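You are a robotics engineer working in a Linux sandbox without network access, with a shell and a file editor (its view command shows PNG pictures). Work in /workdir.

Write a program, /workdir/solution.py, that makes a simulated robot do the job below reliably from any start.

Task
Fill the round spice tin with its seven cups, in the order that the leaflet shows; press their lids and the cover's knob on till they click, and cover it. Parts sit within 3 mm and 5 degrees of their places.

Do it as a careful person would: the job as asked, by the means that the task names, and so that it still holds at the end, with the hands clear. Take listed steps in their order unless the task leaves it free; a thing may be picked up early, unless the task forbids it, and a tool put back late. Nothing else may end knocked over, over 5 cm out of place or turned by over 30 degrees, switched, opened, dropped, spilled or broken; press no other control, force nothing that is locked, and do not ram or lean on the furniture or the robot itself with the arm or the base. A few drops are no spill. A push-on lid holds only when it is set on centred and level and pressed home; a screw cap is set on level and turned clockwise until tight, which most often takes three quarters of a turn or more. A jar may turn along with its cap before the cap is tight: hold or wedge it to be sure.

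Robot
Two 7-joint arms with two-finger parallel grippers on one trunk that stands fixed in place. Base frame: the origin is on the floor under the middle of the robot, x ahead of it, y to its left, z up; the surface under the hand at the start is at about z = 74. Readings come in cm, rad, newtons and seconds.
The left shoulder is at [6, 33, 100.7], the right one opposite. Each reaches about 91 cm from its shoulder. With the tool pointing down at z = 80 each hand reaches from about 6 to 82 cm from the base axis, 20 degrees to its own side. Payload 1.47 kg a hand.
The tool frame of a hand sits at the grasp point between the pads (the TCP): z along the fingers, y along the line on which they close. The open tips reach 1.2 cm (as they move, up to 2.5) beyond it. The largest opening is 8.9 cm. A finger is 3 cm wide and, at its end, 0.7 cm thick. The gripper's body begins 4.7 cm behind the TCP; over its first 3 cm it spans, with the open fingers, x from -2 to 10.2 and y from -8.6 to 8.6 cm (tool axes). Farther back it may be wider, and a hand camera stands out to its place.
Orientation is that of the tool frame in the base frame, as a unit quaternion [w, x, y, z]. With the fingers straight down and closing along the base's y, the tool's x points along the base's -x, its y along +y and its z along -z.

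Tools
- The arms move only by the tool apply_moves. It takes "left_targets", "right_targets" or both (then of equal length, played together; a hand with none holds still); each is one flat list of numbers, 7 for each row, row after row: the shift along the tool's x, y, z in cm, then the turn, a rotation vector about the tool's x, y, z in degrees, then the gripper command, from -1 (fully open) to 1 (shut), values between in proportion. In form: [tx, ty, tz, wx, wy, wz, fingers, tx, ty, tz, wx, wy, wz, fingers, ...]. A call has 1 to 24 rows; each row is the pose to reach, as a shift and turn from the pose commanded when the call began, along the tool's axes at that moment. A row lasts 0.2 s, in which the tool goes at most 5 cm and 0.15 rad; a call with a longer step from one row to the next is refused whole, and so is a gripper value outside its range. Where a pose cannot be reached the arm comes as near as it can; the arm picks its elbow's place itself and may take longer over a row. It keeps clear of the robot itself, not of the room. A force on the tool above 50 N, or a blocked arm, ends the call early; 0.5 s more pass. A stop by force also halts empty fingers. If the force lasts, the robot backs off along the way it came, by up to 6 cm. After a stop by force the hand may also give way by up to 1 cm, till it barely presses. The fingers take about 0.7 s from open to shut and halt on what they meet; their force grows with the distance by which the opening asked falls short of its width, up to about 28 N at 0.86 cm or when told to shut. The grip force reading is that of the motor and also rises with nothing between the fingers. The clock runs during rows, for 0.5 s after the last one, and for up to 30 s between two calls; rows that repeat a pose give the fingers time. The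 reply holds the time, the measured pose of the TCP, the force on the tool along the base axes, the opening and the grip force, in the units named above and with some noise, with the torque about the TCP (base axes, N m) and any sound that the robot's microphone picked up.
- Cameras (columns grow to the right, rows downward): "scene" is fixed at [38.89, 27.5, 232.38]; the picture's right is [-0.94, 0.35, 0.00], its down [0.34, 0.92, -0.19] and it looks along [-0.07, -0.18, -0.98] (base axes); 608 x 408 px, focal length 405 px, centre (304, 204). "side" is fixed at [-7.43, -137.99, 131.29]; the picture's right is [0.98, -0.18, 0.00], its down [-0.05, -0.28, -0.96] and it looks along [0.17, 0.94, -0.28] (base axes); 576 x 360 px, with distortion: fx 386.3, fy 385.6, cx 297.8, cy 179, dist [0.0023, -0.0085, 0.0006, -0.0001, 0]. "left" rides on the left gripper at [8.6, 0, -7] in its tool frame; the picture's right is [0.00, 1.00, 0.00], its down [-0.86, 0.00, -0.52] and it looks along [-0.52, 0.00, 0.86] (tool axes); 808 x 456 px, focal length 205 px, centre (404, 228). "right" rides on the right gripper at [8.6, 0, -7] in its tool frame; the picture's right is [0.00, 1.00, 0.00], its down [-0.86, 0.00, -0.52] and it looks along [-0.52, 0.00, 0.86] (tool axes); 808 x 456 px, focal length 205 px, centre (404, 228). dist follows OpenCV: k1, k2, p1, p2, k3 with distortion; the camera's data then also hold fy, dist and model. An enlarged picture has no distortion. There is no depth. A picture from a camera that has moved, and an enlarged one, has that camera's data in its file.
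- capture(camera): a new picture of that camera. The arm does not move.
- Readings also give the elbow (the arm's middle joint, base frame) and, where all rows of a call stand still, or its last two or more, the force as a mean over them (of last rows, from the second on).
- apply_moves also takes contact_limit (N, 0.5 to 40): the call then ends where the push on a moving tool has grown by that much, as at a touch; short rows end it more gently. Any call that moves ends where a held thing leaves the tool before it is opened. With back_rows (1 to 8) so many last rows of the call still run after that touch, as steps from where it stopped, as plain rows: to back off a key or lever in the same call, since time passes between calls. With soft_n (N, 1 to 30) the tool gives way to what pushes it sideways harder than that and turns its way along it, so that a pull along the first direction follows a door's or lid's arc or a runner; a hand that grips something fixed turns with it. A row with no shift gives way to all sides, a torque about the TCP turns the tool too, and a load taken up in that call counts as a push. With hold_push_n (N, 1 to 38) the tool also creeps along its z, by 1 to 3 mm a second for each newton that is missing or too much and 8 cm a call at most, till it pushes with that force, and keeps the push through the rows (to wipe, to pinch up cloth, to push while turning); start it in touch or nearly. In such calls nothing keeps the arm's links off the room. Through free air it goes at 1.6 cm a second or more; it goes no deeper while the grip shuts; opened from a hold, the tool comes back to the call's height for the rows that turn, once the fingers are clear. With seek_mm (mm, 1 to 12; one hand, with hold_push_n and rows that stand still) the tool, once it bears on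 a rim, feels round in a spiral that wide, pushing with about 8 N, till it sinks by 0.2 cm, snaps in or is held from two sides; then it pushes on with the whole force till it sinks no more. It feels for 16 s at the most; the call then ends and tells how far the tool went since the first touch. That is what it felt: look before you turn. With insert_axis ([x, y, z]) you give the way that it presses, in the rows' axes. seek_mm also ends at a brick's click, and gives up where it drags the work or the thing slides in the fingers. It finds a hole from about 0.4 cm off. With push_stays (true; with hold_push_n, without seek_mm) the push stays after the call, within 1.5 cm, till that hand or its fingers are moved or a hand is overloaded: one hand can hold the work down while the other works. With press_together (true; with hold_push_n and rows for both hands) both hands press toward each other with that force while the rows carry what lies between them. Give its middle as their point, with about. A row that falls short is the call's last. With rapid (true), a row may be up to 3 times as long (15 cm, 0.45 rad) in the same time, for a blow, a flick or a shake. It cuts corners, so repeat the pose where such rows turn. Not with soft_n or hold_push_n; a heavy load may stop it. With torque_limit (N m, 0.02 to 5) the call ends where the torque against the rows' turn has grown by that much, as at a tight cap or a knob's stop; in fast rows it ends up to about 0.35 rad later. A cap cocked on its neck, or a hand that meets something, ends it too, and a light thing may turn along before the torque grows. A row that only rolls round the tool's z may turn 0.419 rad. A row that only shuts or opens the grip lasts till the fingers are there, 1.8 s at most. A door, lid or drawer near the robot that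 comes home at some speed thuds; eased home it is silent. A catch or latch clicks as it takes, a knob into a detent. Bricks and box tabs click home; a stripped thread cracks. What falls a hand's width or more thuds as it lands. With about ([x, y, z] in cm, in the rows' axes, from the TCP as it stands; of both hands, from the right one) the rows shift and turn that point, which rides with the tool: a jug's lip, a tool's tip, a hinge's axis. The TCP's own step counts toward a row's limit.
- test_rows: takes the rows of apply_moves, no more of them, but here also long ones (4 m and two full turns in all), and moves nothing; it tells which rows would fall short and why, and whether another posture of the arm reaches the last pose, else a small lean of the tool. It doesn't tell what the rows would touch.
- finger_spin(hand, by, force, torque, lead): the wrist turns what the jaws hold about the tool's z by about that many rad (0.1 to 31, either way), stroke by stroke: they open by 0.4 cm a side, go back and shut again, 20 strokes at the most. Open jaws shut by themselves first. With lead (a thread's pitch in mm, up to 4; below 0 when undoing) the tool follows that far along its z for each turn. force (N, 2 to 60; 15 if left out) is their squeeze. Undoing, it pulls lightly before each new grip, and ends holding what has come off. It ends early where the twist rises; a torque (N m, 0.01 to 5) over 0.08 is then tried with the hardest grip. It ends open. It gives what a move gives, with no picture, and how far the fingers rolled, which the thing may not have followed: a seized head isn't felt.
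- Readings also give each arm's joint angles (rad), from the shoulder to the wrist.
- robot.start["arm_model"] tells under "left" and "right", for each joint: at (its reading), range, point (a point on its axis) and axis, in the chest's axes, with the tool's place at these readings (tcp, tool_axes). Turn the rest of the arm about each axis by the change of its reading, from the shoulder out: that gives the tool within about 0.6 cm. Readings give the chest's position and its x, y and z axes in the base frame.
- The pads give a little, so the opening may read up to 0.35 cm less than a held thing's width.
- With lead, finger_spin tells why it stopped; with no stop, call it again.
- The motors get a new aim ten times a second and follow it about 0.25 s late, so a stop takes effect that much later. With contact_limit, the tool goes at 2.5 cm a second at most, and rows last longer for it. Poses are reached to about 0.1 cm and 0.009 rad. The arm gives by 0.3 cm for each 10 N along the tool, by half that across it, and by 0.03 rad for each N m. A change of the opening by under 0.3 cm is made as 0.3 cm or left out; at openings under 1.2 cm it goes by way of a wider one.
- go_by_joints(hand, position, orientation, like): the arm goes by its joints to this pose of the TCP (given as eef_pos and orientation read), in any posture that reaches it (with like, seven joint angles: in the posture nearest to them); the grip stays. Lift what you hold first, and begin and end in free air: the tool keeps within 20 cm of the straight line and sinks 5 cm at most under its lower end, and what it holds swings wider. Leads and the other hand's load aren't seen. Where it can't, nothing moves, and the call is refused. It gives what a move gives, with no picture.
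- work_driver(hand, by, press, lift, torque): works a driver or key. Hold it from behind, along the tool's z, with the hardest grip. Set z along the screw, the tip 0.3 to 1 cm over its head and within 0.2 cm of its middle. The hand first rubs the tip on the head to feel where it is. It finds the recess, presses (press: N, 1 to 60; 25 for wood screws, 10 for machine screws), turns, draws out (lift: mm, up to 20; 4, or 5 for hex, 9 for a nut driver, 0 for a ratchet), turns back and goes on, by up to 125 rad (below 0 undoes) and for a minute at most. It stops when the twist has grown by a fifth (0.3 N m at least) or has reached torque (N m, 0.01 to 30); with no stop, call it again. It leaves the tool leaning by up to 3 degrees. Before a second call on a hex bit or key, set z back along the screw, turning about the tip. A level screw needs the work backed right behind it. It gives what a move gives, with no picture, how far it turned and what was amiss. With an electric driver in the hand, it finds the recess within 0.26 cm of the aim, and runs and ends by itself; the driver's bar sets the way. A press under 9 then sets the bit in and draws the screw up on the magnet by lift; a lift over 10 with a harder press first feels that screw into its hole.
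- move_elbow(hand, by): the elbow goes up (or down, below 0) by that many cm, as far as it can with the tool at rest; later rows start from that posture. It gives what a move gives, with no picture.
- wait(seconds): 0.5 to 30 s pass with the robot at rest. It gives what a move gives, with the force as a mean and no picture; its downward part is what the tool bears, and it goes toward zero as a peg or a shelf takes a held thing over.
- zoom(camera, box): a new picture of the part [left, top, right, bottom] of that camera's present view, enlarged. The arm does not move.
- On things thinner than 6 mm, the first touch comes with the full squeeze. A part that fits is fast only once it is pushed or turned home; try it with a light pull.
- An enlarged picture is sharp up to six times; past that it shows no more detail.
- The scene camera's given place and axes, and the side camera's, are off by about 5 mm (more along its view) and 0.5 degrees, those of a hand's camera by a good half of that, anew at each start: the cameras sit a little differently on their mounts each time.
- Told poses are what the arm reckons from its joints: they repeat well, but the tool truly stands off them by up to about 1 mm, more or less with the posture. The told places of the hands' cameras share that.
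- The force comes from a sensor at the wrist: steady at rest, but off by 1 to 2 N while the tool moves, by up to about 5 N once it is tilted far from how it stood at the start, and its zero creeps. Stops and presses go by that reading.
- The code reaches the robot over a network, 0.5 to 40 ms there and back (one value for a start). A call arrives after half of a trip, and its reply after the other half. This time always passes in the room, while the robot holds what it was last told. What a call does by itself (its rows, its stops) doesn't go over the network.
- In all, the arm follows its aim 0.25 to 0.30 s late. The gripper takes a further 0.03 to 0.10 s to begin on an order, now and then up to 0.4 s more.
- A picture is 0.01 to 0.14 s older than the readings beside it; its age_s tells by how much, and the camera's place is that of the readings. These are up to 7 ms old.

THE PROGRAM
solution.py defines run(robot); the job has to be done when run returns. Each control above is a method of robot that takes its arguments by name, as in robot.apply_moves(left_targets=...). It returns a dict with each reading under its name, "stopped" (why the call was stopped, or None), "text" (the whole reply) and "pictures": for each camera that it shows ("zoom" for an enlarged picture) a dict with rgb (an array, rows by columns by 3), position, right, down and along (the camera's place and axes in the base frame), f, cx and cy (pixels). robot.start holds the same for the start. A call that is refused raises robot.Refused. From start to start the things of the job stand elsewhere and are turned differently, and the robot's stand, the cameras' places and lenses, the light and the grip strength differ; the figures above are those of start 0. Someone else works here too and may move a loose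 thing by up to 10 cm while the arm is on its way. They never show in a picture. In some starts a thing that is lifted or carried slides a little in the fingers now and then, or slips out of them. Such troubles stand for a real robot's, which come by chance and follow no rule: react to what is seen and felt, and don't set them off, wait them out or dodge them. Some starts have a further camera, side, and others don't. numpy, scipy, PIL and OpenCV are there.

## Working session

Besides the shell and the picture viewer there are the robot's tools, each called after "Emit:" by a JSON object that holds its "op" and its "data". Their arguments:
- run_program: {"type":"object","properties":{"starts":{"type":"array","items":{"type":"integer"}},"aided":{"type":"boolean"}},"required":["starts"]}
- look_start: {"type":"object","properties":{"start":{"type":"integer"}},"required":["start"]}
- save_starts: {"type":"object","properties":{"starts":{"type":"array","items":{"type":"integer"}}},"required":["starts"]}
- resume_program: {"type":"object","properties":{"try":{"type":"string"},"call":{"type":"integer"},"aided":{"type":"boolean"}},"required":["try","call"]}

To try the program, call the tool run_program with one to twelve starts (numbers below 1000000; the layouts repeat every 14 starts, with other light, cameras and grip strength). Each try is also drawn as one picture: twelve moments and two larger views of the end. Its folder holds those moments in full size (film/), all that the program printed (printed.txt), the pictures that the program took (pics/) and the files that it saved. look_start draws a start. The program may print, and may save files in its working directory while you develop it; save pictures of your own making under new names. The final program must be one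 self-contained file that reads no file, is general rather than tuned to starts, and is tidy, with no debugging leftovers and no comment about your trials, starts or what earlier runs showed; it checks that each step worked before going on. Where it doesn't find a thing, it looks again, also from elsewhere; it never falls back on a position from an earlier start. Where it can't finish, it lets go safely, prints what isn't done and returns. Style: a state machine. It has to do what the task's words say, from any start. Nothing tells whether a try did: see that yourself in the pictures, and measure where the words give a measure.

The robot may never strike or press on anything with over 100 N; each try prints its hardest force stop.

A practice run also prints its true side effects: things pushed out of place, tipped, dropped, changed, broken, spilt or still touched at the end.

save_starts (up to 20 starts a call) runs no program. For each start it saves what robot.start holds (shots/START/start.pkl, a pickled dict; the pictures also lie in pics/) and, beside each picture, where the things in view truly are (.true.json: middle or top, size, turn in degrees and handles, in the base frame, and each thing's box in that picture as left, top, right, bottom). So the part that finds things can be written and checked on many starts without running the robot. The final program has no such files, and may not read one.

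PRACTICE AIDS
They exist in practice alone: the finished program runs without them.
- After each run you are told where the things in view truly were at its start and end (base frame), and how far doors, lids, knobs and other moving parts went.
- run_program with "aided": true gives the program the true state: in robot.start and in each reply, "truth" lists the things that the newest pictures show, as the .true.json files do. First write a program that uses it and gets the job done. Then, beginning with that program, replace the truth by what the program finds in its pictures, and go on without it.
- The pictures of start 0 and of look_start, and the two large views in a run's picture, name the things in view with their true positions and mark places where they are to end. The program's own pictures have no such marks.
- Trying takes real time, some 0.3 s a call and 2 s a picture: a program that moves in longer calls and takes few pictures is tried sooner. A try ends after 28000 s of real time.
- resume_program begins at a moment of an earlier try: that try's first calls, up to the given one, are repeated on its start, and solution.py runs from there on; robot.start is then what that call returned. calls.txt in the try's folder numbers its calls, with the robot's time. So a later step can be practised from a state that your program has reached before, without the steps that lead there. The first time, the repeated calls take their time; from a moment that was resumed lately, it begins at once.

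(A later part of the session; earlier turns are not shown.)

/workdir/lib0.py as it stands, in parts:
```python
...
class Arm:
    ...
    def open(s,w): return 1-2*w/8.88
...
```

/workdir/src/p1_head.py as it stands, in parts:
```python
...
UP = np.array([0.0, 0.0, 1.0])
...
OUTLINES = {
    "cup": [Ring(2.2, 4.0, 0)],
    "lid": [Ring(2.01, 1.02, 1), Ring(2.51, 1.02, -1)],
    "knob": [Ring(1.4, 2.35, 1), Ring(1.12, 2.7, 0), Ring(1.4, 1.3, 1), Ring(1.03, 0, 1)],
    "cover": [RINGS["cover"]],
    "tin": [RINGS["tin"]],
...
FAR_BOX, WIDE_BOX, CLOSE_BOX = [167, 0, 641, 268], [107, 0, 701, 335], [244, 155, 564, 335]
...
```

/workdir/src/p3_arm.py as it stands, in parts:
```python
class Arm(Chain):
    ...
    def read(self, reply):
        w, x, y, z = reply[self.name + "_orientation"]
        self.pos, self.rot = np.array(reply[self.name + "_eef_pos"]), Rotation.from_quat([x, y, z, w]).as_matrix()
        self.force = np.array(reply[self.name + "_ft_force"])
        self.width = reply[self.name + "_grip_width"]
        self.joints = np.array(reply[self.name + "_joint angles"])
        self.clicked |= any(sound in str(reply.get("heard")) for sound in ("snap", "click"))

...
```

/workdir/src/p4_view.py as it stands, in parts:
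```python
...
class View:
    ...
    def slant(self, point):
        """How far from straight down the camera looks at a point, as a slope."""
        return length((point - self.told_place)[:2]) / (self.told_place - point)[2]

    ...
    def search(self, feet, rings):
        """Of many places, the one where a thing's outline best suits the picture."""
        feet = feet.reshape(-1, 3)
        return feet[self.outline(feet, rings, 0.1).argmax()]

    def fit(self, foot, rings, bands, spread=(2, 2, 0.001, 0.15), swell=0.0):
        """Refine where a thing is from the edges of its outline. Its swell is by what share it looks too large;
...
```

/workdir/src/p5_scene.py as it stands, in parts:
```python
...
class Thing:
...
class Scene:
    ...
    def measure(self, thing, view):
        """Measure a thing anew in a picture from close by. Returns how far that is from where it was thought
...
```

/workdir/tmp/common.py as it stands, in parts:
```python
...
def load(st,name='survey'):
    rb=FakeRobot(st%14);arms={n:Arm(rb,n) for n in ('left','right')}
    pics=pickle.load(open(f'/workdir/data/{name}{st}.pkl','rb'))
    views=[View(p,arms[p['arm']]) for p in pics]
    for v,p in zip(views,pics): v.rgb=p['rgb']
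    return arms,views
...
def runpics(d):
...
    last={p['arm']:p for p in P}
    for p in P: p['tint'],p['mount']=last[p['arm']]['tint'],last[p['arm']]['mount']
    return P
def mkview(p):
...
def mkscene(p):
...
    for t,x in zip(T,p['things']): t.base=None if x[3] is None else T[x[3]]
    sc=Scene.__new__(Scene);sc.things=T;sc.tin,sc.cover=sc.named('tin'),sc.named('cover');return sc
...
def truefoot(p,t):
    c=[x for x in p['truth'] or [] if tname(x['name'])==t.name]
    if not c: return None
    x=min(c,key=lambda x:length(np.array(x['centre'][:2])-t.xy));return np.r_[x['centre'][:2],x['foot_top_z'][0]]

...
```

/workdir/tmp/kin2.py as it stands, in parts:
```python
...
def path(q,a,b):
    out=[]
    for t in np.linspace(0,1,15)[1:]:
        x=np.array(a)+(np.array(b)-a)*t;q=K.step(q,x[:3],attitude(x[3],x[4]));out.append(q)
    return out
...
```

```bash
cd /workdir && cat src/p5*.py src/p6*.py
```

```text
# ---------------------------------------------------------------------------------------------
# What is on the table

def table_tint(views):
    """The tint of the table, which fills most of the work area, in one camera's pictures."""
    grid = level_grid([32, -40], [80, 40], 0.5, TABLE)
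    return np.median(np.vstack([view.sample(grid, view.tints)[view.shows(grid)] for view in views]), 0)


def group(sightings, tolerance):
    """Sightings grouped by the thing that they show, as (score, sightings)."""
    groups = []
    for sighting in sorted(sightings, key=lambda s: -s.score):
        for members in groups:
            if members[0].name == sighting.name and length(middle(members) - sighting.xy) < tolerance:
                if all(s.view is not sighting.view for s in members):
                    members.append(sighting)
                break
        else:
            groups.append([sighting])
    return [(sum(s.score for s in members[:3]), members) for members in groups]


def middle(sightings):
    return np.average([s.xy for s in sightings], axis=0, weights=[s.score for s in sightings])


def identify(sightings, wanted, tolerance):
    """The surest groups of sightings that fit a list of names, with no two things in one place.
    The large things go first, so what lies in the tin is not taken to be on the table."""
    chosen, wanted = [], list(wanted)
    for score, members in sorted(group(sightings, tolerance), key=lambda g: (RINGS[g[1][0].kind].radius < 5, -g[0])):
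        place, radius = middle(members), RINGS[members[0].kind].radius
        apart = all(length(place - middle(other)) > radius + RINGS[other[0].kind].radius for other in chosen)
        if score > 1 and apart and members[0].name in wanted:
            wanted.remove(members[0].name)
            chosen.append(members)
    return chosen


def calibrate(arms, groups):
    """Find the errors of the cameras' mounts that make the sightings of each thing agree."""

    def misfit(errors):
        for arm, error in zip(arms, errors.reshape(len(arms), -1)):
            arm.mount_error = error * MOUNT_SPREAD
        misses = [errors]
        for members in groups:
            places, weights = np.array([s.xy for s in members]), np.array([s.score for s in members])
            misses.append(np.ravel((places - np.average(places, 0, weights)) * weights[:, None] / 0.05))
        return np.concatenate(misses)

    misfit(least_squares(misfit, np.zeros(len(MOUNT_SPREAD) * len(arms)), loss="soft_l1").x)


@dataclass(eq=False)
class Thing:
    kind: str
    name: str
    foot: np.ndarray        # the middle of its underside
    base: "Thing" = None    # what it has been set on or in
    seated: bool = False    # whether it is known to sit right there
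    fast: bool = False      # whether it has clicked there
    yaw: float = 0.0        # how it is turned, if that shows
    swell: float = 0.0      # by what share it last looked too large

    @property
    def xy(self):
        return self.foot[:2]

    @property
    def top(self):
        return self.foot + BODIES[self.kind][-1][1] * UP

    @property
    def done(self):
        return self.kind == "tin" or self.fast or self.seated and not FITS[self.kind].click

    def note_click(self):
        self.seated, self.fast, self.foot = True, True, self.foot - FITS[self.kind].click * UP


class Scene:
    """The things of the job, and a height map of everything else."""

    CELL = 0.4
    LEVELS = np.array([0, 1.5, 3, 4.5, 6, 7.5, 9, 10.5, 12, 14, 17])

    def __init__(self, things, views):
        self.things = things
        self.tin, self.cover = self.named("tin"), self.named("cover")
        grid = level_grid(*WORK_AREA, self.CELL, TABLE)
        shown, clear = np.zeros((2, len(self.LEVELS), *grid.shape[:2]))
        for view in views:
            mask = self.open_table(view)
            for level, height in enumerate(self.LEVELS):
                points = grid + height * UP
                inside = view.shows(points)
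                shown[level] += inside
                clear[level] += inside & (view.sample(points, mask) > 200)
        free = clear > 0
        bare = cv2.morphologyEx(np.uint8(clear[0] > 0.3 * shown[0]), cv2.MORPH_CLOSE, np.ones((3, 3)))
        self.bare = self.CELL * cv2.distanceTransform(bare, cv2.DIST_L2, 5)
        before_table = np.cumsum(self.bare > 2, 0) == 0
        free[0] = (bare > 0) | before_table & (grid[..., 0] < 38) & (abs(grid[..., 1]) < 42)
        self.room = np.array([self.CELL * cv2.distanceTransform(np.uint8(layer), cv2.DIST_L2, 5) - self.CELL
                              for layer in np.logical_or.accumulate(free)])

    def named(self, name):
        return next(thing for thing in self.things if thing.name == name)

    def carried_by(self, base):
        return [thing for thing in self.things if thing.base is base]

    def open_table(self, view):
        """A mask of the picture: where it shows bare table or a thing of the job."""
        tints = cv2.GaussianBlur(view.tints, (0, 0), 1.2) - view.arm.table_tint
        table = (length(tints[..., 1:]) < 0.06) & (tints[..., 0] < 0.5) & (tints[..., 0] > -1.1)
        mask = cv2.morphologyEx(np.uint8(table) * 255, cv2.MORPH_OPEN, np.ones((5, 5)))
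        for thing in self.things:
            radius, top = BODIES[thing.kind][0][0] + 0.8, max(RINGS[thing.kind].height, BODIES[thing.kind][0][1])
            outline = circle(thing.foot + np.outer([0, top], UP), radius, 24).reshape(-1, 3)
            if view.shows(outline, -60).any():
                cv2.fillConvexPoly(mask, cv2.convexHull(np.int32(np.clip(view.project(outline), -5000, 5000))), 255)
        return mask

    def cells(self, points):
        index = np.int32((points[..., :2] - WORK_AREA[0]) / self.CELL + 0.5)
        return tuple(np.moveaxis(np.clip(index, 0, np.array(self.bare.shape) - 1), -1, 0))

    def clearance(self, points, radii, ignore=()):
        """For each set of balls (the last axis but one), the gap to the nearest obstacle."""
        z = points[..., 2] - radii
        level = np.maximum(np.searchsorted(self.LEVELS, z - TABLE - 0.3) - 1, 0)
        gap = self.room[(level, *self.cells(points))] - radii
        for thing in self.things:
            if thing in ignore:
                continue
            out, over = length(points[..., :2] - thing.xy), points[..., 2] - thing.foot[2]
            faces = [(out - radius, over - top) for radius, top in BODIES[thing.kind]]
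            if thing.kind == "tin":
                faces.append((abs(out - RINGS["tin"].radius + 0.1) - 0.1, over - RINGS["tin"].height))
            for beside, above in faces:
                apart = np.hypot(np.maximum(beside, 0), np.maximum(above, 0)) + np.minimum(np.maximum(beside, above), 0)
                gap = np.minimum(gap, apart - radii)
        return gap.min(-1)

    def well(self, spice, xy=None, yaw=None):
        xy, yaw = self.tin.xy if xy is None else xy, self.tin.yaw if yaw is None else yaw
        return xy if LEAFLET[spice] is None else xy + WELL_PITCH * unit(yaw + LEAFLET[spice])

    def seat(self, thing, base):
        """Where a thing's foot is when it is on its base."""
        return np.r_[self.well(thing.name) if thing.kind == "cup" else base.xy, base.foot[2] + FITS[thing.kind].rest]

    def shift(self, thing, xy):
        """Note a thing's new place; what it carries goes with it."""
        thing.foot = at_height(xy, thing.foot[2])
        for part in self.carried_by(thing):
            self.shift(part, self.seat(part, thing))

    def tin_circles(self, xy, yaw):
        """For each spice, the circle that shows on top of its place, as (foot, ring), if the tin stands so."""
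        for spice in LEAFLET:
            cup = self.named(spice)
            top = (self.carried_by(cup) or [cup])[0] if cup.base else self.tin
            yield at_height(self.well(spice, xy, yaw), top.foot[2]), RINGS[top.kind] if cup.base else WELL

    def measure_tin(self, view):
        """Find the tin's place and turn from its rim and its wells. Returns whether the picture bore them out."""
        rim, _, share = view.fit(self.tin.foot, OUTLINES["tin"], (0.8, 0.3))
        if share < 0.3:
            return False
        yaws = self.tin.yaw + np.arange(-30, 30, 1.5)
        yaw = yaws[sum(view.outline(feet, [ring]) for feet, ring in self.tin_circles(rim[:2], yaws)).argmax()]
        for band in (0.35, 0.25):
            edges = [view.cast(view.edge(foot, ring, band, [ring]), foot[2] + ring.height)
                     for foot, ring in self.tin_circles(rim[:2], yaw)]

            def gaps(values):
                pairs = zip(edges, self.tin_circles(rim[:2], values[0]))
                return np.hstack([length((edge - foot)[:, :2]) - ring.radius for edge, (foot, ring) in pairs] + [0])

            yaw = least_squares(gaps, [yaw], loss="cauchy", f_scale=0.1).x[0]
        if (abs(gaps([yaw])) < 0.15).sum() < 80:
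            return False
        self.tin.yaw = yaw
        self.shift(self.tin, rim)
        return True

    def measure(self, thing, view):
        """Measure a thing anew in a picture from close by. Returns how far that is from where it was thought
        to be. A picture that only grazes the thing bears it out, but does not place it."""
        before = thing.xy
        if thing is self.tin:
            found = self.measure_tin(view)
        else:
            rings = OUTLINES[thing.kind]
            foot = view.search(level_grid(before - 0.96, before + 1, 0.08, thing.foot[2]), rings)
            foot, thing.swell, share = view.fit(foot, rings, (0.22, 0.15))
            found = share > 0.25 and abs(thing.swell) < 0.02 + 0.2 / rings[0].radius
            if found and view.slant(thing.top) < 2:
                self.shift(thing, foot)
        if not found:
            raise Trouble(f"the {thing.name} is not to be seen where it was")
        return length(thing.xy - before)

    def confirm(self, thing, view):
        """Make sure from a picture that a thing sits where it was put."""
        self.measure(thing, view)
        if thing.base and length(thing.xy - self.seat(thing, thing.base)[:2]) > 0.45:
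            raise Trouble(f"the {thing.name} is not in its place")
        thing.seated = thing.base is not None


# ---------------------------------------------------------------------------------------------
# Planning: which arm takes a thing, at what attitude, and along which way

LEANS = np.array([-32, -25, -18, -12, -6, 0, 6, 12, 18, 25, 32, 40, 48, 55])
ROLLS = np.arange(-140, 141, 7)
DETOURS = ((7, 0), (0, 8), (14, 3), (7, 12), (22, 12))    # how far to draw in toward the shoulder, and to rise

# The arm, its two poses, the room for its open fingers, and the spot of the table if the thing only goes there.
Transfer = namedtuple("Transfer", "arm pick place room spot")


def finger_tip(opening):
    """How far the finger tips reach beyond the TCP; they swing on links."""
    return np.sqrt(5.5 ** 2 - (opening / 2 - 0.89) ** 2) - 3.0


def finger_points(opening):
    """Points on one finger, in the tool's frame."""
    half, tip = opening / 2, finger_tip(opening)
    pad = [(x, half + y, tip - z) for x in (-1.5, -0.75, 0, 0.75, 1.5) for y in (0, 0.7) for z in np.arange(0, 4, 0.65)]
    rib = [(x, half + 1.3, tip - z) for x in (-0.75, 0, 0.75) for z in np.arange(0.8, 4, 0.65)]
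    return np.array(pad + rib)


def gripper_balls(opening):
    """The gripper as balls in the tool's frame: rows of (x, y, z, radius)."""
    half, tip = opening / 2, finger_tip(opening)
    knuckle = [(0, half + y, tip - z, r) for y, z, r in ((1.0, 4.8, 1.5), (2.1, 6.3, 1.9), (3.2, 7.8, 2.1))]
    body = [(0, 3, -7.2, 2.7), (-1, 2, -10.5, 4.2)]
    half_hand = np.vstack([np.pad(finger_points(opening), ((0, 0), (0, 1))), knuckle, body])
    camera_and_wrist = [(8.6, 0, -7, 2.1), (5.5, 0, -7, 1.8), (0, 0, -16, 5.5), (0, 0, -23, 6)]
    return np.vstack([half_hand, half_hand * [1, -1, 1, 1], camera_and_wrist])


def load_balls(thing, grip, lean):
    """The underside of a held thing as balls in the tool's frame; grip is where its foot is in that frame."""
    points = circle(np.zeros(3), BODIES[thing.kind][0][0] * np.array([0.6, 1]), 24).reshape(-1, 3)
    return np.c_[grip + points @ attitude(0, lean), np.zeros(len(points))]


def grasp_poses(hold, foot, yaw, lean):
    """The poses in which the gripper holds a thing whose foot is at this point."""
    yaw, lean = np.broadcast_arrays(np.atleast_1d(yaw), lean)
    slope = np.maximum(np.sin(np.radians(abs(lean))), 1e-6)
    height = np.clip(hold.floor + 1.5 * slope, hold.low, hold.high)
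    along_tip = np.sign(lean) * np.minimum(0, (height - hold.floor) / slope - 1.5)
    rot = attitude(yaw, lean)
    pos = foot + height[:, None] * UP - along_tip[:, None] * rot[..., 0] - finger_tip(hold.width) * rot[..., 2]
    return np.c_[pos, yaw, lean]


def raised(poses, foot):
    """The poses straight above these, at the height at which things are carried."""
    return poses + np.r_[0, 0, CARRY_HEIGHT - foot[2], 0, 0]


def lookout(poses, foot):
    """The raised poses, shifted so that the camera sees past the fingers to what is below."""
    poses = raised(poses, foot)
    poses[..., :2] -= (2 + 0.11 * poses[..., 4:]) * unit(poses[..., 3])
    return poses


class Planner:
    def __init__(self, arms):
        self.arms, self.scene = arms, None

    def other(self, arm):
        return next(other for other in self.arms if other is not arm)

    def clearance(self, arm, poses, joints, balls, ignore=()):
        """For each pose, the gap between the arm and the nearest obstacle or the resting arm."""
        points = poses[:, None, :3] + balls[:, :3] @ attitude(poses[:, 3], poses[:, 4]).transpose(0, 2, 1)
        _, _, places, axes = arm.forward(joints)
        points = np.concatenate([points, places[:, [5]] + np.array([[-5], [5]]) * axes[:, [5]]], 1)
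        radii = np.r_[balls[:, 3], 4.5, 4.5]
        gap = (length(points[..., :2] - self.other(arm).rest_pose[:2]) - radii).min(1) - 13
        return np.minimum(gap, self.scene.clearance(points, radii, ignore)) if self.scene else gap

    def stances(self, arm, thing, foot, hold, room):
        """For each lean, the best pose in which an arm holds a thing at a place, and its merit (-inf for none)."""
        lean, roll = (grid.ravel() for grid in np.meshgrid(LEANS, ROLLS, indexing="ij"))
        poses = grasp_poses(hold, foot, arm.heading(foot) + roll, lean)
        merit = np.full(len(poses), -np.inf)
        tried = np.flatnonzero((arm.reach(poses) < 92) & (abs(roll * lean) < np.where(lean < 0, 4200, 2800)))
        balls, ignore = gripper_balls(hold.width + room), [thing, *self.scene.carried_by(thing)]
        for stage, least in ((poses, 0.15), (lookout(poses, foot), 0.6), (raised(poses, foot), 0.6)):
            if len(tried):
                joints, reached = arm.solve(stage[tried])
                gap = self.clearance(arm, stage[tried], joints, balls, ignore)
                if stage is poses:
                    merit[tried] = 2 * np.sqrt(np.clip(gap, 0, 1.5)) - 0.002 * abs(roll[tried])
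                merit[tried] -= np.maximum([0.9, 0.5] - joints[:, [3, 5]], 0) @ [0.5, 0.8]
                good = reached & (gap > least)
                merit[tried[~good]], tried = -np.inf, tried[good]
        best = merit.reshape(len(LEANS), -1).argmax(1) + len(ROLLS) * np.arange(len(LEANS))
        return poses[best], merit[best] - 0.015 * abs(LEANS) - 0.2 * (LEANS < 0)

    def press_stance(self, thing):
        """The arm and the pose for pressing on a thing's top with shut fingers."""
        options = [(arm, *self.stances(arm, thing, thing.top, HOLDS["top"], 0)) for arm in self.arms]
        arm, poses, merit = max(options, key=lambda option: (option[2] - 0.03 * abs(LEANS)).max())
        if not np.isfinite(merit).any():
            raise Trouble(f"no clear way to press the {thing.name}")
        return arm, poses[(merit - 0.03 * abs(LEANS)).argmax()]

    def transfer(self, thing, goal):
        """How to take a thing to its goal. If no arm can do that in one go, or if the thing sits there badly,
        how to take it to a free spot of the table."""
        hold = HOLDS[thing.kind]
        places = {arm: self.stances(arm, thing, goal, hold, LEAST_ROOM) for arm in self.arms}
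        for room in hold.room, LEAST_ROOM:
            picks = {arm: self.stances(arm, thing, thing.foot, hold, room) for arm in self.arms}
            pair = None if thing.base else self.best_pair(thing, goal, picks, places)
            if pair:
                return Transfer(*pair, room, None)
            for spot in self.spots(thing, picks, places)[:8]:
                stops = {arm: self.stances(arm, thing, spot, hold, hold.room) for arm in self.arms}
                pair = self.best_pair(thing, spot, picks, stops)
                if pair:
                    return Transfer(*pair, room, spot)
        raise Trouble(f"no clear way to move the {thing.name}")

    def best_pair(self, thing, goal, picks, places):
        """The best pick and place by one arm. The lean is the same for both, so the thing stays upright."""
        options = [(picks[arm][1][i] + places[arm][1][i], arm, picks[arm][0][i], places[arm][0][i])
                   for arm in picks for i in range(len(LEANS))]
        for merit, arm, pick, place in sorted(options, key=lambda option: -option[0]):
            ends = raised(pick, thing.foot), lookout(place, goal)
            grip = (thing.foot - pick[:3]) @ attitude(*pick[3:])
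            if np.isfinite(merit) and self.route(arm, *ends, HOLDS[thing.kind].width, thing, grip) is not None:
                return arm, pick, place
        return None

    def spots(self, thing, picks, places):
        """Free spots of the table for a thing, the best first, given the stances in which each arm can bring
        it and take it on."""
        hold, radius = HOLDS[thing.kind], BODIES[thing.kind][0][0]
        spots = level_grid([30, -40], [84, 60], 2.5, TABLE).reshape(-1, 3)
        room = np.minimum(self.scene.bare[self.scene.cells(spots)] - 2,
                          self.scene.clearance(spots[:, None] + 0.5 * UP, np.zeros(1), [thing])) - radius
        spots, room = spots[room > 1.2], room[room > 1.2]
        brought, taken = np.zeros((2, len(spots)), bool)
        for arm in self.arms:
            for lean, brings, takes in zip(LEANS, np.isfinite(picks[arm][1]), np.isfinite(places[arm][1])):
                if brings or takes and 0 <= lean < 20:
                    poses = grasp_poses(hold, spots, arm.heading(spots) - 0.4 * arm.side * lean, lean)
                    reached = (arm.solve(raised(poses, spots[0]))[1] & (arm.reach(spots) > 34 + 0.5 * lean)
                               & (arm.side * spots[:, 1] > -12))
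                    brought, taken = brought | reached & brings, taken | reached & takes
        stretch = np.max([arm.reach(spots) for arm in self.arms], 0)
        merit = 100 * taken + 5 * np.minimum(room, 4) - 0.5 * np.maximum(stretch, 55) - 0.1 * length(spots - thing.foot)
        return spots[brought][np.argsort(-merit[brought])]

    def route(self, arm, start, goal, opening, held=None, grip=None):
        """Close-set poses from a start to a goal, clear of everything, or None. A cup is kept upright."""
        ends = np.array([start, goal], float)
        balls, ignore = gripper_balls(opening), []
        if held:
            balls, ignore = np.vstack([balls, load_balls(held, grip, start[4])]), [held, *self.scene.carried_by(held)]
        ways = [[]]
        for share in (1,) if held and held.kind in ("cup", "cover") else (1, 0.5):
            for back, up in DETOURS:
                vias = ends * [1, 1, 1, 1, share] + np.c_[-back * unit(arm.heading(ends)), [[up, 0, 0]] * 2]
                ways += [vias[:1], vias[1:], vias]
        for vias in ways:
            poses = arm.sweep([ends[0], *vias, ends[1]])
            joints, reached = arm.solve(poses)
            if reached[1:].all() and (abs(np.diff(joints, axis=0)) < 0.9).all():
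                gap = self.clearance(arm, poses, joints, balls, ignore)
                if gap.min() > min(1.2, gap[0], gap[-1]) - 0.1:
                    return poses
        return None
```

```bash
cd /workdir && cat src/p7*.py; cat tmp/tail.py; cat tmp/pr.py; cat tmp/common.py
```

```text
# ---------------------------------------------------------------------------------------------
# The job

# The poses from which the left hand looks over the table; the right hand's mirror them. The second tour is
# for when the first has missed something, or the job is stuck.
TOURS = (
    [(50, 18, 112, -140, 0), (52, 27, 110, -80, 0), (42, 25, 108, 0, 10), (60, 26, 108, 20, 20), (62, 10, 108, -15, 28),
     (46, 6, 96, 0, 0), (54, 10, 96, -150, 0)],
    [(40, 8, 112, -60, 0), (40, 22, 110, 60, 10), (56, 20, 108, 50, 20), (64, 22, 104, -20, 30), (66, 0, 104, -50, 28)],
)
PATIENCE = 10


class Job:
    """A state machine: each state does one step, checks it, and returns the state to follow.

    survey > choose > look > approach > grasp > carry > aim > set_down > release > check > choose ... > finish
             choose > press > check

    A step that goes wrong leads to recover, which puts down what is held and starts from a new survey.
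    A part that does not sit right or does not click is taken back to the table and set on anew.
    """

    def __init__(self, robot):
        self.robot, self.arms = robot, [Arm(robot, "left"), Arm(robot, "right")]
        self.planner = Planner(self.arms)
        names = [*LEAFLET, *["lid"] * len(LEAFLET), "knob", "cover", "tin"]
        self.things = [Thing("cup" if name in SPICES else name, name, np.zeros(3)) for name in names]
        self.scene = self.arm = self.thing = self.base = self.plan = None
        self.grip = None    # from the TCP to the foot of the held thing, in the tool's frame
        self.attempt = 0    # how often the present state has come round since a part was last done

    def run(self):
        state, visits = self.begin, []
        while state:
            visits.append((state, self.undone()))
            self.attempt = visits.count(visits[-1])
            state = state if self.attempt <= PATIENCE else self.give_up
            try:
                state = state()
            except (Trouble, self.robot.Refused) as trouble:
                print(f"In {state.__name__}: {trouble}.")
                state = None if state == self.give_up else self.recover
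        print("Not done: " + ", ".join(self.undone()) + "." if self.undone() else "The tin is filled and covered.")

    # Helpers

    def undone(self):
        return [thing.name for thing in self.things if not thing.done]

    def travel(self, arm, goal):
        """Take an arm through free air to a pose, with the other arm out of the way."""
        other = self.planner.other(arm)
        if not other.resting and goal is not arm.rest_pose:
            self.travel(other, other.rest_pose)
        held = self.thing if self.grip is not None and arm is self.arm else None
        poses = self.planner.route(arm, arm.pose, goal, arm.width, held, self.grip)
        if poses is None:
            raise Trouble(f"no clear way for the {arm.name} arm")
        arm.follow(poses)

    def park(self):
        for arm in self.arms:
            if not arm.resting:
                self.travel(arm, arm.rest_pose)

    def rise(self):
        """Go straight up until the finger tips, and what they hold, are at the height for carrying."""
        arm = self.arm
        under_tips = arm.pos + finger_tip(arm.width) * arm.rot[:, 2] - 1.3 * UP
        lowest = under_tips if self.grip is None else self.held_foot()
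        if lowest[2] < CARRY_HEIGHT - 0.3 and not arm.move(arm.aim + (CARRY_HEIGHT - lowest[2]) * UP):
            raise Trouble(arm.hindrance)

    def let_go(self):
        if self.arm.opening == 0:
            self.arm.move(opening=self.arm.width + LEAST_ROOM)
        self.grip = None
        self.rise()

    def held_foot(self):
        return self.arm.pos + self.arm.rot @ self.grip

    def check_grip(self):
        if abs(self.arm.width - HOLDS[self.thing.kind].width + 0.06) > 0.35:
            raise Trouble(f"the fingers do not hold the {self.thing.name}")

    def goal(self):
        return self.scene.seat(self.thing, self.base) if self.plan.spot is None else self.plan.spot

    # States

    def begin(self):
        """Turn the hands so that their cameras face outward."""
        for self.arm in self.arms:
            self.arm.go([38, 22 * self.arm.side, 108, 0, 0])
        return self.survey

    def survey(self):
        """Look over the table with both hands, and find whatever has not been put in place yet."""
        loose = sorted((thing for thing in self.things if not thing.seated), key=lambda thing: thing.base is not None)
        names, views = [thing.name for thing in loose], []
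        for tour in TOURS:
            for arm in self.arms:
                self.arm = arm
                for pose in tour:
                    self.travel(arm, np.array(pose) * [1, arm.side, 1, arm.side, 1])
                    if arm.opening < FULLY_OPEN - 0.5:
                        arm.move(opening=FULLY_OPEN)
                    views.append(arm.look(FAR_BOX))
                if arm.table_tint is None:
                    arm.table_tint = table_tint([view for view in views if view.arm is arm])
            sightings = [sighting for view in views for sighting in view.sightings(RINGS)]
            for tolerance in (1.6, 0.5) if self.scene is None else ():
                groups = identify(sightings, names, tolerance)
                calibrate(self.arms, [members for members in groups if members[0].kind in ("cup", "lid")])
            groups = identify(sightings, names, 0.7)
            if len(groups) == len(names) and self.attempt < 3:
                break
        for members in groups:
            thing = next(thing for thing in loose if thing.name == members[0].name)
            loose.remove(thing)
            thing.foot, thing.base = at_height(middle(members), TABLE), None
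        if not all(thing.base for thing in loose):
            raise Trouble("cannot find the " + ", ".join(thing.name for thing in loose if not thing.base))
        scene = self.scene = self.planner.scene = Scene(self.things, views)
        scene.shift(scene.cover, scene.cover.xy)
        if not any(scene.measure_tin(view) for view in sorted(views, key=lambda view: view.slant(scene.tin.foot))):
            raise Trouble("cannot make out the tin's wells")
        return self.choose

    def choose(self):
        """Pick the next part: the cups in the leaflet's order, then each lid, the knob, and the cover."""
        scene = self.scene
        cups = [scene.named(spice) for spice in LEAFLET]
        lids = [thing for thing in self.things if thing.kind == "lid" and not thing.base]
        steps = [(cup, scene.tin) for cup in cups] + [((scene.carried_by(cup) or lids).pop(0), cup) for cup in cups]
        for self.thing, self.base in steps + [(scene.named("knob"), scene.cover), (scene.cover, scene.tin)]:
            if not self.thing.seated:
                self.plan = self.planner.transfer(self.thing, scene.seat(self.thing, self.base))
                self.arm = self.plan.arm
                return self.look
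            if not self.thing.done:
                return self.press
        return self.finish

    def look(self):
        """Measure the part from close by. The cover will hide the tin, so the tin is measured beforehand."""
        thing, arm = self.thing, self.arm
        if thing is self.scene.cover and self.plan.spot is None:
            self.travel(arm, lookout(self.plan.place, self.goal()))
            self.scene.measure(self.base, arm.look(WIDE_BOX))
        self.travel(arm, lookout(self.plan.pick, thing.foot))
        return self.choose if self.scene.measure(thing, arm.look(WIDE_BOX)) > 0.8 else self.approach

    def approach(self):
        """Bring the open fingers down round the part, looking just above it and again when there."""
        thing, arm, hold = self.thing, self.arm, HOLDS[self.thing.kind]
        pick = grasp_poses(hold, thing.foot, arm.yaw, arm.lean)[0]
        arm.move(raised(pick, thing.foot)[:3], opening=hold.width + self.plan.room, rest=3)
        for z, step in ((pick[2] + 3, 0.3), (pick[2], 0.15)):
            arm.lower(z, step)
            if arm.pos[2] > z + 0.3:
                raise Trouble(f"something is in the way of the fingers at the {thing.name}")
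            if self.scene.measure(thing, arm.look(WIDE_BOX if thing is self.scene.cover else CLOSE_BOX)) > 0.6:
                raise Trouble(f"the {thing.name} has moved")
            arm.nudge(at_height(grasp_poses(hold, thing.foot, arm.yaw, arm.lean)[0], z))
        return self.grasp

    def grasp(self):
        thing, arm = self.thing, self.arm
        arm.move(opening=0)
        self.check_grip()
        self.grip = (thing.foot - arm.pos) @ arm.rot * [1, 0, 1]
        self.rise()
        return self.carry

    def carry(self):
        self.travel(self.arm, lookout(self.plan.place, self.goal()))
        self.check_grip()
        return self.aim

    def aim(self):
        """Measure what takes the part, and how the part now lies in the fingers."""
        thing, arm = self.thing, self.arm
        view = arm.look(WIDE_BOX)
        if self.plan.spot is None and thing is not self.scene.cover and self.scene.measure(self.base, view) > 0.8:
            raise Trouble(f"the {self.base.name} has moved")
        if thing is not self.scene.cover:
            view = arm.look(CLOSE_BOX)
        rings = OUTLINES[thing.kind]
        foot = view.search(self.held_foot() - np.outer(np.arange(-0.2, 1.6, 0.05), UP), rings)
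        foot, _, share = view.fit(foot, rings, (0.22, 0.15), (0.07, 0.07, 0.5, 0.025), thing.swell)
        if share > 0.2:
            self.grip = (foot - arm.pos) @ arm.rot * [1, 0, 1]
        return self.set_down

    def set_down(self):
        """Lower the part to its place. If it rests on a rim, feel for the place round about."""
        arm, fit, goal = self.arm, FITS[self.thing.kind], self.goal()
        depth = fit.entry - fit.rest if self.plan.spot is None else 0.8
        seated = goal - attitude(arm.yaw, arm.lean) @ self.grip
        hover, highest, arm.clicked = seated[2] + depth + 0.4, -np.inf, False
        arm.move(at_height(seated, arm.aim[2]))
        arm.lower(hover + 0.1, 0.3)
        for offset in feeling_pattern(1.3 * fit.play):
            if arm.pos[2] > hover + 0.5:
                break
            arm.nudge(at_height(seated[:2] + offset, hover))
            arm.lower(seated[2] - 0.5, 0.1)
            self.check_grip()
            if arm.pos[2] < max(seated[2] + 0.4 * depth, highest - 0.6 * depth):
                return self.release
            highest = max(highest, arm.pos[2])
            arm.move(at_height(arm.aim, hover))
        raise Trouble(f"the {self.thing.name} does not go into its place")

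    def release(self):
        thing, arm = self.thing, self.arm
        thing.foot = at_height(self.held_foot(), self.goal()[2])
        thing.base = self.base if self.plan.spot is None else None
        if thing.base and arm.clicked:
            thing.note_click()
        self.let_go()
        arm.move(lookout(self.plan.place, thing.foot)[:3])
        return self.check

    def check(self):
        """See that the part is in its place; if it does not seem so, look again from higher up."""
        thing, arm = self.thing, self.arm
        try:
            self.scene.confirm(thing, arm.look(WIDE_BOX))
        except Trouble:
            arm.move(arm.aim + 3 * UP)
            self.scene.confirm(thing, arm.look(WIDE_BOX))
        return self.choose

    def press(self):
        """Push on the part's top with shut fingers, harder and harder, until it clicks."""
        thing = self.thing
        self.arm, pose = self.planner.press_stance(thing)
        arm = self.arm
        self.travel(arm, lookout(pose, thing.top))
        self.scene.measure(thing, arm.look(WIDE_BOX))
        pose = grasp_poses(HOLDS["top"], thing.top, arm.yaw, arm.lean)[0]
        arm.move(raised(pose, thing.top)[:3], opening=0, rest=5)
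        arm.lower(pose[2] + 0.8, 0.3)
        arm.move(rest=3)
        idle, arm.clicked, thing.seated = arm.force, False, False
        arm.lower(pose[2] - 0.6, 0.12)
        touch, push = arm.pos, np.zeros(3)
        if abs(touch[2] - pose[2]) > 0.45:
            raise Trouble(f"the top of the {thing.name} is not at its height")
        while not arm.clicked and push[2] < HARDEST_PRESS and arm.pos[2] > touch[2] - 0.8:
            if not arm.move(arm.aim + np.r_[0.025 * push[:2], -0.3], step=0.15, rest=2):
                break
            push = arm.force - idle
        arm.move(touch + 0.2 * UP, step=0.3)
        if not arm.clicked:
            raise Trouble(f"the {thing.name} did not click")
        thing.note_click()
        self.rise()
        arm.move(lookout(pose, thing.top)[:3], opening=4)
        return self.check

    def finish(self):
        self.park()

    def recover(self):
        """Put back what is still held, and draw the hand up. Once the tin is covered there is nothing to survey."""
        arm = self.arm
        if self.grip is not None and arm.width > HOLDS[self.thing.kind].width / 2:
            self.rise()
            self.travel(arm, raised(self.plan.pick, self.thing.foot))
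            arm.lower(self.plan.pick[2] - 0.8, 0.2)
            if arm.pos[2] > self.plan.pick[2] + 1.5:
                raise Trouble(f"the {self.thing.name} cannot be put back")
        self.let_go()
        return self.choose if self.scene and self.scene.cover.base else self.survey

    def give_up(self):
        if self.grip is not None:
            self.arm.lower(self.arm.pos[2] - self.held_foot()[2] + TABLE - 0.5, 0.2)
        self.let_go()
        self.park()


def feeling_pattern(step):
    """Offsets from the middle outward, in rings."""
    return np.vstack([[0, 0]] + [ring * step * unit(np.arange(0, 360, 60 / ring)) for ring in (1, 2, 3)])


def run(robot):
    Job(robot).run()


# ---- debugging tail
import pickle,time as _time
FAULTS=()
np.set_printoptions(precision=2,suppress=True,linewidth=200)
class Spy:
    def __init__(s,robot):
        s.r=robot;s.start=robot.start;s.Refused=robot.Refused;s.pics=[];s.log=open('log.txt','w');s.n=0;s.job=None;s.state='';s.clock=0
    def __getattr__(s,name):
        f=getattr(s.r,name)
        def call(**kw):
            s.n+=1;r=f(**kw);j=s.job
            if name=='zoom':
                a=next(a for a in j.arms if a.name==kw['camera']);p=dict(r['pictures']['zoom'])
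                p['rgb']=cv2.imencode('.jpg',p['rgb'],[cv2.IMWRITE_JPEG_QUALITY,93,cv2.IMWRITE_JPEG_SAMPLING_FACTOR,cv2.IMWRITE_JPEG_SAMPLING_FACTOR_444])[1]
                s.pics.append(dict(p,call=s.n,arm=a.name,pos=a.pos,rot=a.rot,width=a.width,lean=a.lean,yaw=a.yaw,state=s.state,box=kw['box'],truth=r.get('truth'),mount=a.mount_error.copy(),tint=a.table_tint,
                    thing=j.things.index(j.thing) if j.thing else None,base=j.things.index(j.base) if j.base else None,grip=j.grip,
                    things=[(t.kind,t.name,t.foot.copy(),j.things.index(t.base) if t.base else None,t.fast,t.yaw) for t in j.things]))
                print(s.n,'zoom',kw['camera'],kw['box'],file=s.log)
            else:
                h=kw.get('hand') or ('left' if 'left_targets' in kw else 'right');s.clock=r['clock']
                print(s.n,r['clock'],name[:5],h[0],r[h+'_eef_pos'],'f',r[h+'_ft_force'],'tq',r[h+'_wrist_torque'],'w',r[h+'_grip_width'],'q',np.round(r[h+'_joint angles'],1) if name[0]=='g' else '',(r['stopped'] or '')[:75],r.get('heard') or '','OUT' if 'out of reach' in r['text'] else '',file=s.log)
                if r.get('heard') and r.get('heard')!='snap': print(s.n,'heard',r['heard'])
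            s.log.flush();return r
        return call
def _wrap(job,spy,name,faults):
    f=getattr(job,name)
    def g():
        spy.state=name;t=job.thing
        print('==',name,t and t.name,t and t.foot,file=spy.log)
        try:
            if t and (name,t.name) in faults and job.plan.spot is None:
                faults.remove((name,t.name));raise Trouble('injected')
            if t and (name,t.name,'quit') in faults: return job.give_up
            return f()
        except (Trouble,spy.Refused) as e:
            print('!!',e,file=spy.log);print(f'[call {spy.n}]',end=' ');raise
    g.__name__=name;setattr(job,name,g)
_fp=feeling_pattern;_fit=View.fit;_id=identify
def run(robot):
    global feeling_pattern,identify
    spy=Spy(robot);job=Job(spy);spy.job=job;faults=list(FAULTS)
    def feeling_pattern(*a):
        for o in _fp(*a): print('   probe',o,file=spy.log);yield o
    def fit(self,foot,rings,bands,*a):
        r=_fit(self,foot,rings,bands,*a)
        if bands!=(0.45,0.2): print('   fit',spy.state,[k for k in OUTLINES if OUTLINES[k]==rings][0],'share',round(r[2],2),'swell',round(r[1]*rings[0].radius,3),'slant',round(self.slant(foot),2),r[0],file=spy.log)
        return r
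    View.fit=fit
    def identify(s,w,t):
        G=_id(s,w,t);print('   identify',t,len(G),len(w),sorted((round(float(sum(x.score for x in g[:3])),2),g[0].name) for g in G)[:3],file=spy.log);return G
    for n in 'begin survey choose look approach grasp carry aim set_down release check press finish recover give_up'.split(): _wrap(job,spy,n,faults)
    try: job.run()
    finally:
        for p in spy.pics:
            a=next(a for a in job.arms if a.name==p['arm']);p['tint'],p['mount']=a.table_tint,a.mount_error
        pickle.dump(spy.pics[:150],open('pics.pkl','wb'));pickle.dump(spy.pics[150:300],open('pics2.pkl','wb'));pickle.dump(spy.pics[300:450],open('pics3.pkl','wb'));spy.log.close();print('calls',spy.n,'clock',spy.clock)
import glob,re,sys
for f in sorted(glob.glob(f'/workdir/runs/{sys.argv[1]}/log.txt')):
    B=open(f).read().split('\n== ')
    for i,b in enumerate(B):
        pr=re.findall(r'probe (.*)',b)
        if len(pr)>1:
            L=[l for l in b.split('\n') if ' apply ' in l]
            print(f[18:26],b.split('\n')[0][9:],'call',L[0].split()[0],L[0].split()[3],len(pr),pr[-1],'z',[re.search(r'([\d.]+)\] f',l)[1] for l in L if 'stopped' in l][:14])
            print('      ',' | '.join(re.findall(r'fit aim (.*)',B[i-1])),'||',re.findall(r'fit check.*(\[.*)',B[i+2]))
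import pickle,glob,time,sys,os
import numpy as np
np.set_printoptions(precision=2,suppress=True,linewidth=190)
for f in sorted(glob.glob('/workdir/src/p*.py')): exec(compile(open(f).read(),f,'exec'))
TRUTH=pickle.load(open('/workdir/data/truth.pkl','rb'))
class FakeRobot:
    def __init__(s,st): s.start=pickle.load(open(f'/workdir/shots/{st}/start.pkl','rb'))
def load(st,name='survey'):
    rb=FakeRobot(st%14);arms={n:Arm(rb,n) for n in ('left','right')}
    pics=pickle.load(open(f'/workdir/data/{name}{st}.pkl','rb'))
    views=[View(p,arms[p['arm']]) for p in pics]
    for v,p in zip(views,pics): v.rgb=p['rgb']
    return arms,views
def tabletint(arms,views):
    G=level_grid([32,-40],[80,40],.5,TABLE)
    for a in arms.values():
        a.table_tint=np.median(np.vstack([v.sample(G,v.tints)[v.shows(G)] for v in views if v.arm is a]),0)
def tname(n): return 'lid' if 'lid' in n else 'knob' if 'knob' in n else 'cover' if 'cover' in n else n.split()[0]
def loadscene(st):
    arms,views=load(st);tabletint(arms,views[:10])
    for n,e in pickle.load(open(f'data/cal{st}.pkl','rb')).items(): arms[n].mount_error=np.r_[e,0][:7]
    things=[Thing(k,n,at_height(xy,TABLE)) for k,n,xy in pickle.load(open(f'data/things{st}.pkl','rb'))]
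    return arms,views,Scene(things,views[:10])
def drawscene(sc):
    H=(sc.room<=0).sum(0);im=cv2.applyColorMap(np.uint8(H*23),cv2.COLORMAP_JET);im[H==0]=60;im[(H==0)&(sc.bare==0)]=110
    im=cv2.resize(im,None,fx=2,fy=2,interpolation=0)
    for t in sc.things:
        p=(t.xy-WORK_AREA[0])/sc.CELL*2;cv2.circle(im,(int(p[1]),int(p[0])),int(BODIES[t.kind][0][0]/sc.CELL*2),(255,255,255),1)
    return im[::-1,::-1].copy()
class FA:
    pass
def runpics(d):
    d=glob.glob(f'/workdir/runs/{d}')[0];P=sum((pickle.load(open(f,'rb')) for f in sorted(glob.glob(d+'/pics*.pkl'))),[])
    last={p['arm']:p for p in P}
    for p in P: p['tint'],p['mount']=last[p['arm']]['tint'],last[p['arm']]['mount']
    return P
def mkview(p):
    a=FA();a.pos=p['pos'];a.rot=p['rot'];a.width=p.get('width') or gw(p);a.mount_error=np.r_[p['mount'],0][:7];a.table_tint=p['tint'];q=dict(p,rgb=cv2.imdecode(p['rgb'],1));v=View(q,a);v.rgb=q['rgb'];return v
def mkscene(p):
    T=[Thing(k,n,f.copy(),None,b is not None,fa,y) for k,n,f,b,fa,y in p['things']]
    for t,x in zip(T,p['things']): t.base=None if x[3] is None else T[x[3]]
    sc=Scene.__new__(Scene);sc.things=T;sc.tin,sc.cover=sc.named('tin'),sc.named('cover');return sc
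def canvas(v,k=1,gain=1.3): return cv2.resize(np.uint8(np.clip(v.rgb[...,::-1]*gain,0,255)),None,fx=k,fy=k,interpolation=cv2.INTER_CUBIC)
def dots(im,px,col,k=1):
    for u,w in px:
        if abs(u)<5000 and abs(w)<5000: cv2.circle(im,(int((u+.5)*k*8-4),int((w+.5)*k*8-4)),8,col,-1,cv2.LINE_AA,3)
def drawfit(im,v,foot,rings,k=1,band=.2):
    for r in rings:
        dots(im,v.project(circle(foot+r.height*UP,r.radius,24)),(0,255,0),k);dots(im,v.edge(foot,r,band,rings),(0,0,255),k)
def label(im,s): cv2.putText(im,str(s),(3,14),0,.5,(0,255,255),1);return im
def sheet(ims,cols,out='tmp/a.png',w=None):
    if w: ims=[cv2.resize(i,(w,int(i.shape[0]*w/i.shape[1])),interpolation=cv2.INTER_AREA) for i in ims]
    H=max(i.shape[0] for i in ims);W=max(i.shape[1] for i in ims);ims=[np.pad(i,((0,H-i.shape[0]),(0,W-i.shape[1]),(0,0))) for i in ims]
    while len(ims)%cols: ims.append(ims[0]*0)
    cv2.imwrite(out,np.vstack([np.hstack(ims[i:i+cols]) for i in range(0,len(ims),cols)]))
def truefoot(p,t):
    c=[x for x in p['truth'] or [] if tname(x['name'])==t.name]
    if not c: return None
    x=min(c,key=lambda x:length(np.array(x['centre'][:2])-t.xy));return np.r_[x['centre'][:2],x['foot_top_z'][0]]

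def gw(p):
    if p['thing'] is None or p['state']=='survey': return 8.88
    h=HOLDS[p['things'][p['thing']][0]]
    return {'aim':h.width,'grasp':h.width+h.room,'check':h.width+.6}.get(p['state'],5.2)
def surveys(P):
    i=0
    while i<len(P):
        if P[i]['state']!='survey': i+=1;continue
        yield i;i+=14
def runscene(d,k,st=None):
    """scene of k-th survey"""
    P=runpics(d);i=list(surveys(P))[k];V=[mkview(p) for p in P[i:i+14]]
    sc=Scene(mkscene(P[min(i+14,len(P)-1)]).things,V)
    st=int(d.split('start')[1]);rb=FakeRobot(st if os.path.exists(f'/workdir/shots/{st}') else st%14)
    pl=Planner([Arm(rb,'left'),Arm(rb,'right')]);pl.scene=sc
    return sc,V,pl
```

```bash
cd /workdir && ls runs | tail -50 | tr '\n' ' '; cat > tmp/k1.py <<'E'
exec(open('/workdir/tmp/common.py').read())
rows=[]
for d in sorted(glob.glob('/workdir/runs/02[0-2]*start*')):
    d=os.path.basename(d);P=runpics(d)
    for i,p in enumerate(P):
        if p['state']!='aim': continue
        sc=mkscene(p);t=sc.things[p['thing']]
        if t.kind!='cover' and p['box']==WIDE_BOX: continue
        v=mkview(p);held=p['pos']+p['rot']@p['grip'];rings=OUTLINES[t.kind]
        # swell from last approach picture
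        q=[x for x in P[:i] if x['state']=='approach'][-1];s2=mkscene(q);t2=s2.things[q['thing']]
        try: s2.measure(t2,mkview(q))
        except Trouble: pass
        f=v.search(held-np.outer(np.arange(-0.2,1.6,0.05),UP),rings)
        f,sw,share=v.fit(f,rings,(0.22,0.15),(0.07,0.07,0.5,0.025),t2.swell)
        tf=truefoot(p,Thing(t.kind,t.name,held))
        rows.append((d,p['call'],t.kind,p['lean'],v.slant(held),share,*(f-held),np.nan if tf is None else tf[2]-held[2]))
pickle.dump(rows,open('/workdir/data/k1.pkl','wb'))
for k in ('cup','lid','knob','cover'):
    R=[r for r in rows if r[2]==k];print(k,len(R))
    for l in sorted({r[3] for r in R}):
        z=np.array([r[8] for r in R if r[3]==l]);print('  ',l,len(z),round(np.mean([r[4] for r in R if r[3]==l]),2),np.percentile(z,[0,25,50,75,100]),np.array([r[9] for r in R if r[3]==l and r[9]==r[9]]))
E
python3 tmp/k1.py
```

```text
010_start8 010_start9 011_start0 012_start0 012_start3 012_start5 013_start0 013_start3 013_start5 013_start9 014_start0 014_start3 015_start0 015_start1 015_start13 015_start2 015_start4 015_start6 016_start101 016_start103 016_start105 016_start106 016_start107 016_start108 016_start109 016_start110 017_start3 017_start9 018_start3 018_start9 019_start3 019_start9 020_start200 020_start201 020_start202 020_start203 020_start204 020_start205 020_start206 020_start207 020_start208 020_start209 020_start210 020_start211 021_start1 021_start10 021_start2 021_start7 022_start2 022_start200 cup 104
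   -25.0 2 1.62 [-0.06 -0.05 -0.04 -0.03 -0.03] [-0.05]
   -12.0 1 1.05 [0.07 0.07 0.07 0.07 0.07] []
   0.0 78 0.73 [-1.62 -0.02  0.02  0.05  0.17] [ 0.02 -0.05 -0.03 -0.06 -0.02  0.01  0.01  0.04 -0.    0.02 -0.01 -0.05]
   6.0 8 0.61 [-0.1  -0.05  0.    0.04  0.13] []
   12.0 8 0.49 [-0.2  -0.14 -0.04  0.02  0.08] [0.01]
   18.0 3 0.39 [-0.16 -0.05  0.05  0.07  0.08] []
   25.0 1 0.27 [-0.02 -0.02 -0.02 -0.02 -0.02] []
   32.0 2 0.17 [-0.08 -0.07 -0.06 -0.05 -0.04] []
   55.0 1 0.17 [0.07 0.07 0.07 0.07 0.07] [-0.06]
lid 97
   -25.0 1 1.68 [-0.06 -0.06 -0.06 -0.06 -0.06] []
   -18.0 2 1.33 [0.03 0.03 0.03 0.03 0.03] []
   -12.0 3 1.14 [0.   0.01 0.01 0.03 0.04] []
   0.0 61 0.82 [-0.06 -0.02  0.    0.03  0.17] [-0.08 -0.01 -0.06 -0.02  0.05 -0.13 -0.03  0.05 -0.02  0.01]
   6.0 14 0.67 [-0.09 -0.02  0.02  0.04  0.08] [-0.07  0.01]
   12.0 6 0.55 [-0.07  0.    0.02  0.04  0.07] []
   18.0 3 0.46 [-0.1  -0.06 -0.02  0.    0.02] [-0.06]
   25.0 1 0.34 [0.06 0.06 0.06 0.06 0.06] []
   32.0 2 0.22 [-0.24 -0.18 -0.12 -0.06  0.  ] []
   40.0 3 0.1 [-0.13 -0.05  0.03  0.06  0.09] []
   55.0 1 0.14 [-0.23 -0.23 -0.23 -0.23 -0.23] [-0.04]
knob 17
   -18.0 1 1.53 [-0.1 -0.1 -0.1 -0.1 -0.1] []
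   0.0 6 0.83 [-0.03 -0.02  0.01  0.04  0.06] [0.03]
   6.0 1 0.68 [-0.03 -0.03 -0.03 -0.03 -0.03] []
   25.0 2 0.3 [-0.02  0.01  0.04  0.06  0.09] []
   32.0 1 0.18 [-0.02 -0.02 -0.02 -0.02 -0.02] []
   40.0 4 0.04 [-0.24 -0.11 -0.02  0.02  0.02] []
   55.0 2 0.17 [-0.    0.09  0.18  0.26  0.35] [-0.35 -0.11]
cover 13
   0.0 11 0.76 [-0.14 -0.07 -0.    0.02  0.08] [-0.06 -0.01]
   6.0 2 0.62 [-0.04 -0.01  0.03  0.06  0.09] []
```

```bash
cd /workdir && python3 - <<'E'
import pickle,glob,json
R=pickle.load(open('data/k1.pkl','rb'))
for r in R:
    if abs(r[8])>0.17: print(r[:4],[round(float(x),2) for x in r[4:]])
zs={}
for f in sorted(glob.glob('shots/*/pics/*.true.json')):
    d=json.load(open(f));d=d if isinstance(d,list) else d.get('things',d)
    for t in d:
        if 'tin' in t['name'] and 'foot_top_z' in t: zs.setdefault(t['foot_top_z'][0],set()).add(f.split('/')[1])
print(zs)
E
ls shots | tr '\n' ' '; cat runs/020_start203/printed.txt; ls runs/020_start203
```

```text
('020_start200', 158, 'cup', np.float64(12.0)) [0.49, 0.58, -0.03, -0.02, -0.18, nan]
('020_start202', 630, 'knob', np.float64(40.0)) [0.05, 1.38, 0.02, -0.01, -0.24, nan]
('020_start207', 121, 'cup', np.float64(0.0)) [0.73, 0.35, 0.03, -0.02, -1.62, nan]
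('020_start207', 342, 'lid', np.float64(32.0)) [0.22, 0.36, -0.02, -0.06, -0.24, nan]
('020_start210', 547, 'lid', np.float64(0.0)) [0.82, 0.88, -0.01, -0.02, 0.17, nan]
('022_start2', 626, 'knob', np.float64(55.0)) [0.17, 1.18, -0.01, -0.03, 0.35, -0.35]
('022_start200', 109, 'cup', np.float64(12.0)) [0.49, 0.58, -0.0, -0.0, -0.2, 0.01]
('022_start200', 583, 'lid', np.float64(55.0)) [0.14, 0.33, -0.03, -0.05, -0.23, -0.04]
{}
0 1 10 11 12 13 2 3 4 5 6 7 8 9 The tin is filled and covered.
calls 674 clock 994.0
calls.txt
film
film.png
log.txt
pics
pics.pkl
pics2.pkl
pics3.pkl
printed.txt
solution.py
```

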